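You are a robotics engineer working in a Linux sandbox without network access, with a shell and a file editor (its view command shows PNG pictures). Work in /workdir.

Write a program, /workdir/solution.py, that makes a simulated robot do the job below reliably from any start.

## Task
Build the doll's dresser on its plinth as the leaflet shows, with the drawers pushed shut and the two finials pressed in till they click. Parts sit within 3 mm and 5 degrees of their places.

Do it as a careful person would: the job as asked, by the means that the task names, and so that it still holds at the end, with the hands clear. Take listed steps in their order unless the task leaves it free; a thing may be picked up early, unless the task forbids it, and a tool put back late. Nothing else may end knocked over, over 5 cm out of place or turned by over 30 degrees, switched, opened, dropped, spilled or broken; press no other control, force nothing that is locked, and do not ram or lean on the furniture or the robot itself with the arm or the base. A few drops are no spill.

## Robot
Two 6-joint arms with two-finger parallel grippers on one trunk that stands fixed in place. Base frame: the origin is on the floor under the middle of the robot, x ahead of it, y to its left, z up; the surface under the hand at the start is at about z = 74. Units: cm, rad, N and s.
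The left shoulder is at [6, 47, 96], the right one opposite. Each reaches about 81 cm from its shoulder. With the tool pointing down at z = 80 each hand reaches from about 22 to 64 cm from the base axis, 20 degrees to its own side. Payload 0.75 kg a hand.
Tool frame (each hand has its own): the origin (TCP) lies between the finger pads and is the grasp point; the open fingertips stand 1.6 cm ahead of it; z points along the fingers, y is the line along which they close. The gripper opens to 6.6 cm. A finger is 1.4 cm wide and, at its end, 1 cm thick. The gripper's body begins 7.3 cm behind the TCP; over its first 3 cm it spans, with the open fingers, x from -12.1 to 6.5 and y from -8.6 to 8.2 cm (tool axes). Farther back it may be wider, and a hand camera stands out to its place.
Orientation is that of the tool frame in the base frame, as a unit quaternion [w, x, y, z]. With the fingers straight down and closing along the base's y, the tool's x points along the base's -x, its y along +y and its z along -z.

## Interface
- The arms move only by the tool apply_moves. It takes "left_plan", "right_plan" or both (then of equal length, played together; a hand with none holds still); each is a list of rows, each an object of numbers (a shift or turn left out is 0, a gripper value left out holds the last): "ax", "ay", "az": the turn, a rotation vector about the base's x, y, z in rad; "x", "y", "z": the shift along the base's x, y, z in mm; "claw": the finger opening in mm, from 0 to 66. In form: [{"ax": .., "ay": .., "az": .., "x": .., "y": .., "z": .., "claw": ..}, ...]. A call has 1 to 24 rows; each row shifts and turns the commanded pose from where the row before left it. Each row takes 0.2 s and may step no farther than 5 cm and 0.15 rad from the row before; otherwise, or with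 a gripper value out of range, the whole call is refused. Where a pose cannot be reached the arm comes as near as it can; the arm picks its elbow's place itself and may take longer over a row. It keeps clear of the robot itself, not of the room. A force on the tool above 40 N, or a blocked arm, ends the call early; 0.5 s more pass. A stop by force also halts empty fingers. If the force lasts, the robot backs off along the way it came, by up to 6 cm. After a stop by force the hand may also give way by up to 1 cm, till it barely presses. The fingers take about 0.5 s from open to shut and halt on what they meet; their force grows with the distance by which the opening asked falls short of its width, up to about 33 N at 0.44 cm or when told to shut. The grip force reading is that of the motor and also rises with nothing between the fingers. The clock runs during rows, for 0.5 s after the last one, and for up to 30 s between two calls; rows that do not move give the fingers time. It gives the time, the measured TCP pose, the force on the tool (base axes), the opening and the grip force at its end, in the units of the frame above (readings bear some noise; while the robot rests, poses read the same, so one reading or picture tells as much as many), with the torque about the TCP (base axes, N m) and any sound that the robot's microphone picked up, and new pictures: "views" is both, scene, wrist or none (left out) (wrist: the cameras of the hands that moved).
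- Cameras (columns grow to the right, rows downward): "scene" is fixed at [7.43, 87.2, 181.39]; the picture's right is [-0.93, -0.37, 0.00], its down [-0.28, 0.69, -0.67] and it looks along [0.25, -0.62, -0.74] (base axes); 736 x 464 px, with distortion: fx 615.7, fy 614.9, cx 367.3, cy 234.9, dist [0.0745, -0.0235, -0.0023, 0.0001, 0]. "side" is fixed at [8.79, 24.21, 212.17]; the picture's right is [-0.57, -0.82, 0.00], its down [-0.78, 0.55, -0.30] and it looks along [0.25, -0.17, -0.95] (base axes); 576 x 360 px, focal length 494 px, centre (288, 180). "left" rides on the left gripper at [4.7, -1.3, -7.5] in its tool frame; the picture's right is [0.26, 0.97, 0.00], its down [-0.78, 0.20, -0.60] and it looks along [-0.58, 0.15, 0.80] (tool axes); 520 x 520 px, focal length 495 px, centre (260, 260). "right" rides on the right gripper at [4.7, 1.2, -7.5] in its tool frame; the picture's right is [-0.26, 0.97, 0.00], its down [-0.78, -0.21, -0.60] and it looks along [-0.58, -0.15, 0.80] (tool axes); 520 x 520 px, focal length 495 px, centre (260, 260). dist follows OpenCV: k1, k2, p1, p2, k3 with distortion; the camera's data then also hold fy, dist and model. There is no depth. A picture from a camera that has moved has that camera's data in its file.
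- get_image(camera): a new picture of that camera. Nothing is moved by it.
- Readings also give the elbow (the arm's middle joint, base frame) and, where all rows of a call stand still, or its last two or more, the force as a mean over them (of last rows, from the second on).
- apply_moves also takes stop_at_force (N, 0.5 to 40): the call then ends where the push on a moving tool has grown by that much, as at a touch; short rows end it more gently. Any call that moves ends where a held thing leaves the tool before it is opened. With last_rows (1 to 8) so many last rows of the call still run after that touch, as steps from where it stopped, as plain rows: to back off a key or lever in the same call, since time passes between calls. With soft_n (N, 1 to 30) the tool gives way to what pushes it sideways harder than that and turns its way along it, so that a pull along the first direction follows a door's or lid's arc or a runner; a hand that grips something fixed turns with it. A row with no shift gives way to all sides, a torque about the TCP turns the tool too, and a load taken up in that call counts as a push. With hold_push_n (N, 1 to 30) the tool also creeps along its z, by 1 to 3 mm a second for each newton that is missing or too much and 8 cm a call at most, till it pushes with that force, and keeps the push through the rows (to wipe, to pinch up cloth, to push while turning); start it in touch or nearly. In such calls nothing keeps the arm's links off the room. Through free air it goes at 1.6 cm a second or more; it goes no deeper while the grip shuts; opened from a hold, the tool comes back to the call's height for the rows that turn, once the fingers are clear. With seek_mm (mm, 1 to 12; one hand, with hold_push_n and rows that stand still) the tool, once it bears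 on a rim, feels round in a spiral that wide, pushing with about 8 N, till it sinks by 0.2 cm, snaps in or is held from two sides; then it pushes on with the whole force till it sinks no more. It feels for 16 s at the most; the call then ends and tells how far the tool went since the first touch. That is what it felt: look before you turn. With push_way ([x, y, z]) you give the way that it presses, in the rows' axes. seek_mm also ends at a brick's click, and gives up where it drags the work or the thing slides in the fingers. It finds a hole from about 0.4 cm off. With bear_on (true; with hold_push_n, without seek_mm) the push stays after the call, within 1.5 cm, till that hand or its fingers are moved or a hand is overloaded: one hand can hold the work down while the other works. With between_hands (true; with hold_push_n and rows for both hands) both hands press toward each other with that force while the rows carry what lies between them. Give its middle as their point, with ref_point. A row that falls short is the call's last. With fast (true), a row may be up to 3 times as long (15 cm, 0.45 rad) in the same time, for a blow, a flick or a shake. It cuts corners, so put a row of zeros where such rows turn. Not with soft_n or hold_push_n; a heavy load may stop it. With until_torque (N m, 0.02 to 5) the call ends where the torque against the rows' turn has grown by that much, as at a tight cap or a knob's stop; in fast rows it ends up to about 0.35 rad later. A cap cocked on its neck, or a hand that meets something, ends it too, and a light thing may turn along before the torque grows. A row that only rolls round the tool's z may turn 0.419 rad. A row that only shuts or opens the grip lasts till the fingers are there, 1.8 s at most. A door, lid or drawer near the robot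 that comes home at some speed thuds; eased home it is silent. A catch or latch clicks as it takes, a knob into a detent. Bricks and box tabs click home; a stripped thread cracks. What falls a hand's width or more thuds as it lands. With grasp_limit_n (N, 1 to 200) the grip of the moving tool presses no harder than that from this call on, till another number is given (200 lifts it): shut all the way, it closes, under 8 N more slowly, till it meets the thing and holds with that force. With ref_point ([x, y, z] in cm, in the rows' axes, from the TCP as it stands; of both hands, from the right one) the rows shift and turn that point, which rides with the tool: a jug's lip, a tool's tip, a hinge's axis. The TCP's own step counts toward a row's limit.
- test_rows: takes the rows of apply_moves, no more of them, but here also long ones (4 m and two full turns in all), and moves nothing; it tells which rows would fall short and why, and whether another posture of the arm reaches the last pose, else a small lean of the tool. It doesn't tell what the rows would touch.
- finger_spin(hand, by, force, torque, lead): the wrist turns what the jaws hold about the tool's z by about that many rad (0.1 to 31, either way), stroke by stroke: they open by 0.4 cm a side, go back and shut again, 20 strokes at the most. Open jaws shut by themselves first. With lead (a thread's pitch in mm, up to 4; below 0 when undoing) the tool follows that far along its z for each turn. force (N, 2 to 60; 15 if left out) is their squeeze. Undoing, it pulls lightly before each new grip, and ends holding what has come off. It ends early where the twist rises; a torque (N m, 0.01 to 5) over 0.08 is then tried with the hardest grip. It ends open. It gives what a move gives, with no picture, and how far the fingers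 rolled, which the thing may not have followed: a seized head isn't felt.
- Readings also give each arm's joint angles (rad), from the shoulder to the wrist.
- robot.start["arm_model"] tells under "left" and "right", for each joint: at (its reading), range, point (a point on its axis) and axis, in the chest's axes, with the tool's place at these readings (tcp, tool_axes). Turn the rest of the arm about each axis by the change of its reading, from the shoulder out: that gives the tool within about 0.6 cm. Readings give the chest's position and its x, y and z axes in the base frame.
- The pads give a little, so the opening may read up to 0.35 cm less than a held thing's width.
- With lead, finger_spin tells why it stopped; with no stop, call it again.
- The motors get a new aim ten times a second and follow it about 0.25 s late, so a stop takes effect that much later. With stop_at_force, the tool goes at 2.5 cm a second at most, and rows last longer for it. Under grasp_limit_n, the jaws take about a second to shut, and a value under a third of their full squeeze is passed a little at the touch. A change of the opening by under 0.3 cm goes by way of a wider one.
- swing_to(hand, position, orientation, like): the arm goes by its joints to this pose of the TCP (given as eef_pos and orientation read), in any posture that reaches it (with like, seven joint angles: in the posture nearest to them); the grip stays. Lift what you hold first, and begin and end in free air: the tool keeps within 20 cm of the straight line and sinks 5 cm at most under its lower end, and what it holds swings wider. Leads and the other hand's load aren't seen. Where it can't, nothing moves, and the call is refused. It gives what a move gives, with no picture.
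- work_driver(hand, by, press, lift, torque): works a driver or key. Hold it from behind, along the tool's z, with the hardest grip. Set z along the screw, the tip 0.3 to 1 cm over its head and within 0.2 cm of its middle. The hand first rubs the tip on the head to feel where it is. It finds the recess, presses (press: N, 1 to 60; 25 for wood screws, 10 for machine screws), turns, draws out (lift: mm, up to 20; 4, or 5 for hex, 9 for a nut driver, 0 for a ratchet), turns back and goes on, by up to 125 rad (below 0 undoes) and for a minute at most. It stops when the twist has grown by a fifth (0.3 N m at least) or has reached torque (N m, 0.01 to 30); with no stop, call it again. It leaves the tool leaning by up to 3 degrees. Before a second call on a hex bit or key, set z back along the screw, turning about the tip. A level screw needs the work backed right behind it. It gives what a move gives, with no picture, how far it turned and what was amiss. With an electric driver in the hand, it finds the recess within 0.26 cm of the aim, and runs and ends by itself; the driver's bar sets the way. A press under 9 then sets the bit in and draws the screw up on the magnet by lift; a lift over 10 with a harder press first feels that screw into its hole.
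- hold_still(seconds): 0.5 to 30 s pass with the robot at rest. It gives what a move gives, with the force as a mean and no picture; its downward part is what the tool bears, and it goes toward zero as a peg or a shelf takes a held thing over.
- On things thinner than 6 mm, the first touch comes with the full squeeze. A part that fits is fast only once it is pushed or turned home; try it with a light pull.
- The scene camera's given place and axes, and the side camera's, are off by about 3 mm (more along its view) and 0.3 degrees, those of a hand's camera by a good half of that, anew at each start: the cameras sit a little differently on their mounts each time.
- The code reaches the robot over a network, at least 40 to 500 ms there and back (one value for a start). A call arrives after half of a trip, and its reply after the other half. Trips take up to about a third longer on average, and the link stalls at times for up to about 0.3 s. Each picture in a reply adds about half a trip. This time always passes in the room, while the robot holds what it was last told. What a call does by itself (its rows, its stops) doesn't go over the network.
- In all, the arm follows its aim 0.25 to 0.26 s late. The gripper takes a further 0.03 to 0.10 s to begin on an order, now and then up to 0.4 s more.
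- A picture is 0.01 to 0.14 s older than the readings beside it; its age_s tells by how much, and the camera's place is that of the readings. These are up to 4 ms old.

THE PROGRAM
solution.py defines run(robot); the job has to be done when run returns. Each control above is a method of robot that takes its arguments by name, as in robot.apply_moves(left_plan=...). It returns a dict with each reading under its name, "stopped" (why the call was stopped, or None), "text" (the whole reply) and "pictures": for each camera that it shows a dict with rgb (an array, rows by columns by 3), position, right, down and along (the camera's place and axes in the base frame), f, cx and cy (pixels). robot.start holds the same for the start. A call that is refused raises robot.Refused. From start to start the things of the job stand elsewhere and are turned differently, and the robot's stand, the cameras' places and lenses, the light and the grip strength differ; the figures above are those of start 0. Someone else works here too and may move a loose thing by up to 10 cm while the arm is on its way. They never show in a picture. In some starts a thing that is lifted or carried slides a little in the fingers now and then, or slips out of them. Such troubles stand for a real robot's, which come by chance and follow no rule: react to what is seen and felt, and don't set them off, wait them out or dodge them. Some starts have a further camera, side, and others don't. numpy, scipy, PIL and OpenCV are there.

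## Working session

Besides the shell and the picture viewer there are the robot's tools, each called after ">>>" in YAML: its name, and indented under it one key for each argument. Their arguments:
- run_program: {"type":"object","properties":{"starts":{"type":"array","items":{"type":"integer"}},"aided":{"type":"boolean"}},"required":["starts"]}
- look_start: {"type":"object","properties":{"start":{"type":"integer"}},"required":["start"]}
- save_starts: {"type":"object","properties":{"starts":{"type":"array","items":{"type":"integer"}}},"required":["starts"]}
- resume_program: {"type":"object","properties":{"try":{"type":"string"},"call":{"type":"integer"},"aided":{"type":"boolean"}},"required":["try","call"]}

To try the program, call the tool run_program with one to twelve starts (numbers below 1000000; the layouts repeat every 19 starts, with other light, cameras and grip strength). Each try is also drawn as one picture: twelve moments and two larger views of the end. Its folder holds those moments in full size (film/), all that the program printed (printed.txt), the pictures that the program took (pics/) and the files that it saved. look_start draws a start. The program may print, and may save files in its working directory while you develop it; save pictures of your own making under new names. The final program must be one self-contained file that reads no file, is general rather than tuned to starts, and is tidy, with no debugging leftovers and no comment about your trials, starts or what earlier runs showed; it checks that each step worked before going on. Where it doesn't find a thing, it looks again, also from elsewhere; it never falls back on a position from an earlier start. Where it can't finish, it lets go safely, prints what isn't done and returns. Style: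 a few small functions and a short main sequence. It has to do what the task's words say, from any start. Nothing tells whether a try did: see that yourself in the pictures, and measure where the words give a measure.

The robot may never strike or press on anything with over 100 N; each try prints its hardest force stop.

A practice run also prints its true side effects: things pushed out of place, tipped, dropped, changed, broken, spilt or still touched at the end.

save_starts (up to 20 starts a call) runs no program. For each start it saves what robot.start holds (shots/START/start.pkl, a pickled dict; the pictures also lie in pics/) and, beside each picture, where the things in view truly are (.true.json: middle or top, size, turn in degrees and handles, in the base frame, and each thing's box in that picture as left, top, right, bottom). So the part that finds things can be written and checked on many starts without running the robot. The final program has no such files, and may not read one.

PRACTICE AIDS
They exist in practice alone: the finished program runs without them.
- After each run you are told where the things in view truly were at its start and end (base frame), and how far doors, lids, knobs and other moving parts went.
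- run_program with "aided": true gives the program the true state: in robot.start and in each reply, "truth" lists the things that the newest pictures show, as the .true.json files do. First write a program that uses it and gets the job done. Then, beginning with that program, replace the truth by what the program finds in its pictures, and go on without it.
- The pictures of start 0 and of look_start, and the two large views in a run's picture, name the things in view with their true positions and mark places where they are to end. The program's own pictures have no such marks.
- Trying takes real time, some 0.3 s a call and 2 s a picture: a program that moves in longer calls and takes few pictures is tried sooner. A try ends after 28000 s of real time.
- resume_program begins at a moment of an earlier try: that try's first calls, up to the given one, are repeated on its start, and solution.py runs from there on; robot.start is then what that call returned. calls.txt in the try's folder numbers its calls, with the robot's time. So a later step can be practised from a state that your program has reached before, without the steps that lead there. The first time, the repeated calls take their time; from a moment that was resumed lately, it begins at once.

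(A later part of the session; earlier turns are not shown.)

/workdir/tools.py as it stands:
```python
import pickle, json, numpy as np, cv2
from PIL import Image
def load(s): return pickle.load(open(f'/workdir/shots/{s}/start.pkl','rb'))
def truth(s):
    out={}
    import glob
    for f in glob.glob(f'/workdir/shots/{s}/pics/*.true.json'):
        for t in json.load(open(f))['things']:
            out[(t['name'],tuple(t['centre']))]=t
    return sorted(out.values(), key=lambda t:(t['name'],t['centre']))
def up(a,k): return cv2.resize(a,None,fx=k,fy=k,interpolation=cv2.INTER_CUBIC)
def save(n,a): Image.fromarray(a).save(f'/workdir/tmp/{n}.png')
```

View /workdir/tmp/a.png

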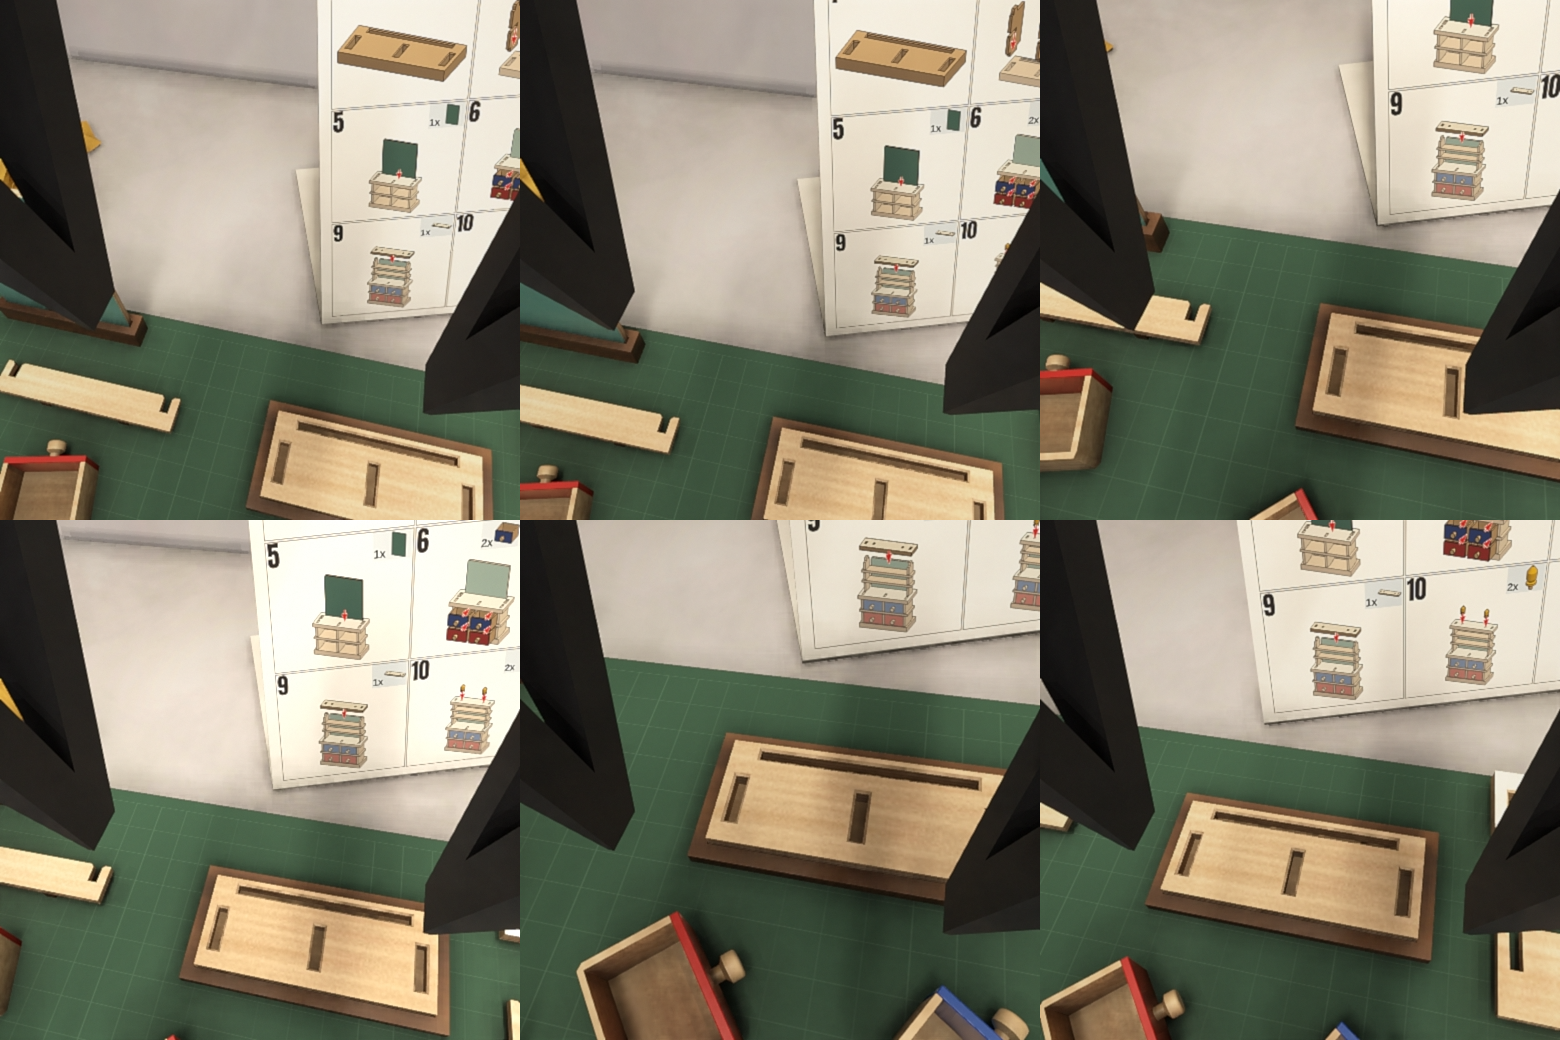

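```bash
cd /workdir; cat > kin.py <<'E'
import numpy as np
from scipy.spatial.transform import Rotation as Rot
def rv(v): return Rot.from_rotvec(v).as_matrix()
def Rx(a): c,s=np.cos(np.radians(a)),np.sin(np.radians(a)); return np.array([[1,0,0],[0,c,-s],[0,s,c]])
def Ry(a): c,s=np.cos(np.radians(a)),np.sin(np.radians(a)); return np.array([[c,0,s],[0,1,0],[-s,0,c]])
def Rz(a): c,s=np.cos(np.radians(a)),np.sin(np.radians(a)); return np.array([[c,-s,0],[s,c,0],[0,0,1]])
DOWN=np.diag([-1.,1,-1])
SH={'left':np.array([6,47,96.]),'right':np.array([6,-47,96.])}
SG={'left':-1,'right':1}
LO=np.array([-3.054,-1.815,0.035,-3.054,-1.8326,-3.054]); HI=np.array([3.054,1.2217,3.1067,3.054,2.199,3.054])
L1=np.hypot(5.955,30); A1=np.arctan2(5.955,30)
def fk(h,q):
    s=SG[h]; d=np.degrees(q)
    R0=Rz(s*d[0]); R1=R0@Ry(d[1]); R2=R1@Ry(d[2]); R=R2@Rz(s*d[3])@Ry(d[4])@Rz(s*d[5])
    w=SH[h]+R1@[5.955,0,30]+R2@[0,0,30]
    return w+19.98*R[:,2],R
def ik(h,p,R,flip=False):
    s=SG[h]; w=np.array(p)-19.98*R[:,2]-SH[h]
    D=np.linalg.norm(w); c=(D*D-L1*L1-900)/(60*L1)
    if abs(c)>1: return None
    e=np.arccos(c); q0=np.arctan2(w[1],w[0])
    q1=np.arctan2(np.hypot(w[0],w[1]),w[2])-np.arctan2(30*np.sin(e),L1+30*np.cos(e))-A1
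    q2=e+A1
    M=(Rz(np.degrees(q0))@Ry(np.degrees(q1+q2))).T@R
    f=-1 if flip else 1
    q4=f*np.arccos(np.clip(M[2,2],-1,1)); q3=np.arctan2(f*M[1,2],f*M[0,2]); q5=np.arctan2(f*M[2,1],-f*M[2,0])
    q=np.array([s*q0,q1,q2,s*q3,q4,s*q5])
    return q if (q>LO).all() and (q<HI).all() else None
CAM={'left':(np.array([4.7,-1.3,-7.5]),np.array([[.26,.97,0],[-.78,.2,-.6],[-.58,.15,.8]]).T),'right':(np.array([4.7,1.2,-7.5]),np.array([[-.26,.97,0],[-.78,-.21,-.6],[-.58,-.15,.8]]).T)}
E
cat > mksurvey.py <<'E'
from kin import *
import sys
def hand_pts():
    P=[(x,y,z) for x in(-12.1,-6,0,6.5) for y in(-8.6,0,8.6) for z in(-7.3,-12) if not(x<-7 and y)]+[(x,y,1.6) for x in(-.7,.7) for y in(-4.3,4.3)]+[(x,y,-3) for x in(-1.5,1.5) for y in(-5.5,5.5)]
    return np.array(P,float)
def view(h,target,dist,az,el,boxes,roll0=0):
    """camera looks at target from azimuth az (direction of view), elevation el"""
    a=Rz(az)@Ry(el)@[1,0,0]; c=np.array(target)-dist*a; best=None
    for roll in sorted(range(-180,180,10),key=lambda r:abs(r-roll0)):
        rt=Rz(az)@[0,1,0]; C=np.array([rt,np.cross(a,rt),a]).T@Rz(roll)
        U,_,V=np.linalg.svd(CAM[h][1]); R=C@(U@V).T; p=c-R@CAM[h][0]
        q=ik(h,p,R)
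        if q is None or q[2]<0.45 or abs(q[3])>1.7 or q[4]<0.3 or abs(q[5])>2.7: continue
        P=hand_pts()@R.T+p
        if P[:,2].min()<82: continue
        if any(((P>np.array(lo)-2)&(P<np.array(hi)+2)).all(1).any() for lo,hi in boxes): continue
        return p,R,q
    print('no view',h,target,dist,az,el,file=sys.stderr)
def boxes(dx,dy):
    o=np.array([dx,dy,0])
    B=[([35,19,76],[40.5,40,86.5]),([60,27,76],[62,39,93.5])]+[([66+i*3,-22,70],[69+i*3,20,77+3*i+1]) for i in range(8)]
    return [(np.array(a)+o,np.array(b)+o) for a,b in B]
E
python3 - <<'E'
from mksurvey import *
np.set_printoptions(precision=2,suppress=True)
V={}
def add(start,dx,dy,L):
    V[start]=[]
    for h,tag,t,d,az,el in L:
        v=view(h,np.array(t)+[dx,dy,0],d,az,el,boxes(dx,dy))
        if v: V[start].append((h,tag,np.round(v[0],2).tolist(),np.round(Rot.from_matrix(v[1]).as_quat()[[3,0,1,2]],4).tolist(),np.round(np.insert(v[2],2,0),3).tolist()))
L=[]
for x,z in((69.5,78),(76,85),(82,91)):
    for y in (12,2,-8): L.append(('left','leaf',(x,y,z),20,-25 if y>0 else -32,30))
for az,el,d in((-40,60,20),(-40,40,18),(0,60,20),(-90,65,20),(0,80,20)): L.append(('left','plinth',(53.5,8.5,78),d,az,el))
for az,el,d in((90,35,18),(60,35,17),(120,40,18),(20,35,20),(0,70,20)): L.append(('left','side',(37.7,20,81.5),d,az,el))
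for az,el,d in((-90,30,17),(-60,30,17),(-120,35,18),(-20,30,17),(0,70,20)): L.append(('left','rack',(37.4,39,82),d,az,el))
for az,el,d in((0,30,25),(-40,30,25),(-90,45,25)): L.append(('left','back',(60.8,33,85),d,az,el))
for az,el,d in((0,60,20),(-90,50,18),(0,35,20)): L.append(('left','plate',(54.9,29,78),d,az,el))
add(4,-5,10,L)
L=[]
for x in (36.5,43,50.5,59.2):
    for az,el,d in((0,75,20),(10,35,20),(90,45,20)): L.append(('right','flat',(x,-10.7,78),d,az,el))
for az,el,d in((0,50,15),(80,35,15),(40,30,16),(40,75,17)): L.append(('right','finial',(56.5,-23.3,78),d,az,el))
for az,el,d in((0,70,17),(80,35,17),(30,35,17),(90,80,17)): L.append(('right','drawer',(36.5,-23.3,78),d,az,el))
for x,z in((69.5,78),(76,85),(82,91)):
    for y in (-5,-15): L.append(('right','leaf',(x,y,z),20,25,30))
add(14,-5,-5,L)
open('solution.py','w').write('V='+repr(V)+'''
import pickle
def run(robot):
    s=4 if robot.start['left_eef_pos'][1]>12 else 14
    log=[]
    if s==4: robot.swing_to(hand='right',position=[30,-35,108],orientation=[0,0,1,0])
    else: robot.swing_to(hand='left',position=[30,35,108],orientation=[0,0,1,0])
    r=robot.start
    for h,tag,p,o,q in V[s]:
        try:
            r=robot.apply_moves(**{h+'_plan':[{'z':10,'x':-10}]*3})
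            r=robot.swing_to(hand=h,position=p,orientation=o,like=q)
            r=robot.apply_moves(**{h+'_plan':[{'x':0}]*2},views='wrist')
            log.append((tag,h,p,o,r))
        except robot.Refused as e: print('refused',tag,e)
    pickle.dump(log,open('log.pkl','wb'))
''')
print({k:len(v) for k,v in V.items()})
E
```

```text
{4: 24, 14: 15}
no view left [64.5 22.  78. ] 20 -25 30
no view left [64.5 12.  78. ] 20 -25 30
no view left [64.5  2.  78. ] 20 -32 30
no view left [48.5 18.5 78. ] 18 -40 40
no view left [49.9 39.  78. ] 18 -90 50
no view left [49.9 39.  78. ] 20 0 35
no view right [ 31.5 -15.7  78. ] 20 10 35
no view right [ 38.  -15.7  78. ] 20 10 35
no view right [ 45.5 -15.7  78. ] 20 10 35
no view right [ 54.2 -15.7  78. ] 20 10 35
no view right [ 51.5 -28.3  78. ] 15 0 50
no view right [ 51.5 -28.3  78. ] 15 80 35
no view right [ 51.5 -28.3  78. ] 16 40 30
no view right [ 31.5 -28.3  78. ] 17 80 35
no view right [ 31.5 -28.3  78. ] 17 30 35
no view right [ 64.5 -10.   78. ] 20 25 30
no view right [ 64.5 -20.   78. ] 20 25 30
```

>>> run_program:
  starts: [4,14]
  aided: true

```text
start 4: the program ran to its end; ended at 108 s after 73 calls; force stops 0; side effects: none; picture: runs/004_start4/film.png
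truly, at the start (base frame, cm): cupboard side middle [32.7, 30.0, 81.1], turned -90.0 degrees; cupboard side middle [32.7, 34.7, 81.1], turned -90.0 degrees; cupboard side middle [32.7, 39.4, 81.1], turned -90.0 degrees; drawer shelf middle [45.5, -0.7, 77.6], turned -90.0 degrees; dresser worktop middle [54.2, -0.7, 77.8], turned -90.0 degrees; back panel middle [55.8, 43.0, 85.0], turned -90.0 degrees; red doll drawer middle [32.1, 20.6, 78.0], turned 40.0 degrees; red doll drawer middle [39.6, 35.6, 78.0], turned 0.0 degrees; blue doll drawer middle [40.5, -13.3, 78.0], turned -90.0 degrees; blue doll drawer middle [31.5, -13.3, 78.0], turned -90.0 degrees; rack side middle [32.4, 44.5, 81.6], turned -90.0 degrees; rack side middle [32.4, 49.0, 81.6], turned -90.0 degrees; plate shelf middle [31.5, -0.7, 77.6], turned -90.0 degrees; plate shelf middle [49.9, 39.0, 77.6], turned -90.0 degrees; cornice middle [38.0, -0.7, 77.8], turned -90.0 degrees; finial middle [49.5, -13.3, 78.3], turned -90.0 degrees
truly, at the end (base frame, cm): cupboard side middle [32.7, 30.0, 81.1], turned -90.0 degrees; cupboard side middle [32.7, 34.7, 81.1], turned -90.0 degrees; cupboard side middle [32.7, 39.4, 81.1], turned -90.0 degrees; drawer shelf middle [45.5, -0.7, 77.6], turned -90.0 degrees; dresser worktop middle [54.2, -0.7, 77.8], turned -90.0 degrees; back panel middle [55.8, 43.0, 85.0], turned -90.0 degrees; red doll drawer middle [32.1, 20.6, 78.0], turned 40.0 degrees; red doll drawer middle [39.6, 35.6, 78.0], turned 0.0 degrees; blue doll drawer middle [40.5, -13.3, 78.0], turned -90.0 degrees; blue doll drawer middle [31.5, -13.3, 78.0], turned -90.0 degrees; rack side middle [32.4, 44.5, 81.6], turned -90.0 degrees; rack side middle [32.4, 49.0, 81.6], turned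 -90.0 degrees; plate shelf middle [31.5, -0.7, 77.6], turned -90.0 degrees; plate shelf middle [49.9, 39.0, 77.6], turned -90.0 degrees; cornice middle [38.0, -0.7, 77.8], turned -90.0 degrees; dresser plinth middle [49.0, 17.5, 77.2], turned -90.0 degrees

start 14: the program ran to its end; ended at 72 s after 46 calls; force stops 0; side effects: none; picture: runs/004_start14/film.png
truly, at the start (base frame, cm): cupboard side middle [32.7, 15.0, 81.1], turned -90.0 degrees; cupboard side middle [32.7, 19.7, 81.1], turned -90.0 degrees; cupboard side middle [32.7, 24.4, 81.1], turned -90.0 degrees; drawer shelf middle [45.5, -15.7, 77.6], turned -90.0 degrees; dresser worktop middle [54.2, -15.7, 77.8], turned -90.0 degrees; back panel middle [55.8, 28.0, 85.0], turned -90.0 degrees; red doll drawer middle [30.6, 7.1, 78.0], turned -171.0 degrees; red doll drawer middle [40.0, 8.8, 78.0], turned 110.0 degrees; blue doll drawer middle [40.5, -28.3, 78.0], turned -90.0 degrees; blue doll drawer middle [31.5, -28.3, 78.0], turned -90.0 degrees; rack side middle [32.4, 29.5, 81.6], turned -90.0 degrees; rack side middle [32.4, 34.0, 81.6], turned -90.0 degrees; plate shelf middle [31.5, -15.7, 77.6], turned -90.0 degrees; plate shelf middle [49.9, 24.0, 77.6], turned -90.0 degrees; cornice middle [38.0, -15.7, 77.8], turned -90.0 degrees; finial middle [49.5, -28.3, 78.3], turned -90.0 degrees
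truly, at the end (base frame, cm): cupboard side middle [32.7, 15.0, 81.1], turned -90.0 degrees; cupboard side middle [32.7, 19.7, 81.1], turned -90.0 degrees; cupboard side middle [32.7, 24.4, 81.1], turned -90.0 degrees; drawer shelf middle [45.5, -15.7, 77.6], turned -90.0 degrees; dresser worktop middle [54.2, -15.7, 77.8], turned -90.0 degrees; back panel middle [55.8, 28.0, 85.0], turned -90.0 degrees; red doll drawer middle [30.6, 7.1, 78.0], turned -171.0 degrees; red doll drawer middle [40.0, 8.8, 78.0], turned 110.0 degrees; blue doll drawer middle [40.5, -28.3, 78.0], turned -90.0 degrees; blue doll drawer middle [31.5, -28.3, 78.0], turned -90.0 degrees; rack side middle [32.4, 29.5, 81.6], turned -90.0 degrees; rack side middle [32.4, 34.0, 81.6], turned -90.0 degrees; plate shelf middle [31.5, -15.7, 77.6], turned -90.0 degrees; plate shelf middle [49.9, 24.0, 77.6], turned -90.0 degrees; cornice middle [38.0, -15.7, 77.8], turned -90.0 degrees; dresser leaflet middle [82.2, 1.9, 87.3], turned -91.0 degrees
```

```bash
ls /workdir/runs
```

```text
002_start1
003_start1
004_start14
004_start4
```

```bash
cd /workdir; cat >> tools.py <<'E'
def sheet(name,ims,n=3,labels=None):
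    ims=[np.ascontiguousarray(i).copy() for i in ims]
    for k,i in enumerate(ims): cv2.putText(i,str(labels[k] if labels else k),(5,18),0,0.6,(255,0,255),2)
    while len(ims)%n: ims.append(np.zeros_like(ims[0]))
    save(name,np.vstack([np.hstack(ims[i:i+n]) for i in range(0,len(ims),n)]))
E
python3 -c "
from tools import *
A=pickle.load(open('runs/004_start4/log.pkl','rb'));B=pickle.load(open('runs/004_start14/log.pkl','rb'))
print([(i,l[0]) for i,l in enumerate(A)]);print([(i,l[0]) for i,l in enumerate(B)])
seen={}
for l in A+B:
  for t in l[4].get('truth',[]): seen[t['name']]=t
for k,t in seen.items(): print(t)
g=lambda l:l[4]['pictures'][l[1]]['rgb'][::-1,::-1]
sheet('a',[g(l) for l in A[:6]]+[g(l) for l in B[-4:-1]])
sheet('b',[g(l) for l in A[6:15]],labels=list(range(6,15)))
sheet('c',[g(l) for l in A[15:24]],labels=list(range(15,24)))
sheet('d',[g(l) for l in B[:11]],n=4)
"
```

```text
[(0, 'leaf'), (1, 'leaf'), (2, 'leaf'), (3, 'leaf'), (4, 'leaf'), (5, 'leaf'), (6, 'plinth'), (7, 'plinth'), (8, 'plinth'), (9, 'plinth'), (10, 'side'), (11, 'side'), (12, 'side'), (13, 'side'), (14, 'side'), (15, 'rack'), (16, 'rack'), (17, 'rack'), (18, 'rack'), (19, 'rack'), (20, 'back'), (21, 'back'), (22, 'back'), (23, 'plate')]
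[(0, 'flat'), (1, 'flat'), (2, 'flat'), (3, 'flat'), (4, 'flat'), (5, 'flat'), (6, 'flat'), (7, 'flat'), (8, 'finial'), (9, 'drawer'), (10, 'drawer'), (11, 'leaf'), (12, 'leaf'), (13, 'leaf'), (14, 'leaf')]
{'name': 'cupboard side', 'centre': [32.7, 24.4, 81.1], 'size': [0.6, 4.5, 8.8], 'yaw': -90.0, 'tilt': 0, 'foot_top_z': [76.7, 85.5]}
{'name': 'drawer shelf', 'centre': [45.5, -15.7, 77.6], 'size': [14.2, 4.5, 0.6], 'yaw': -90.0, 'tilt': 0, 'foot_top_z': [77.3, 77.9]}
{'name': 'dresser worktop', 'centre': [54.2, -15.7, 77.8], 'size': [14.6, 5.8, 1.0], 'yaw': -90.0, 'tilt': 0, 'foot_top_z': [77.3, 78.3]}
{'name': 'back panel', 'centre': [55.8, 28.0, 85.0], 'size': [11.0, 0.5, 17.0], 'yaw': -90.0, 'tilt': 0, 'foot_top_z': [76.5, 93.4]}
{'name': 'red doll drawer', 'centre': [40.0, 8.8, 78.0], 'size': [5.5, 5.8, 3.1], 'yaw': 110.0, 'tilt': 0, 'foot_top_z': [76.5, 79.6]}
{'name': 'blue doll drawer', 'centre': [31.5, -28.3, 78.0], 'size': [5.5, 5.8, 3.1], 'yaw': -90.0, 'tilt': 0, 'foot_top_z': [76.5, 79.6]}
{'name': 'rack side', 'centre': [32.4, 34.0, 81.6], 'size': [0.6, 2.4, 9.8], 'yaw': -90.0, 'tilt': 0, 'foot_top_z': [76.7, 86.5]}
{'name': 'plate shelf', 'centre': [49.9, 24.0, 77.6], 'size': [14.2, 2.4, 0.6], 'yaw': -90.0, 'tilt': 0, 'foot_top_z': [77.3, 77.9]}
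{'name': 'cornice', 'centre': [38.0, -15.7, 77.8], 'size': [14.6, 3.7, 1.0], 'yaw': -90.0, 'tilt': 0, 'foot_top_z': [77.3, 78.3]}
{'name': 'finial', 'centre': [49.5, -28.3, 78.3], 'size': [1.4, 1.4, 3.2], 'yaw': -90.0, 'tilt': 0, 'foot_top_z': [76.7, 79.9]}
```

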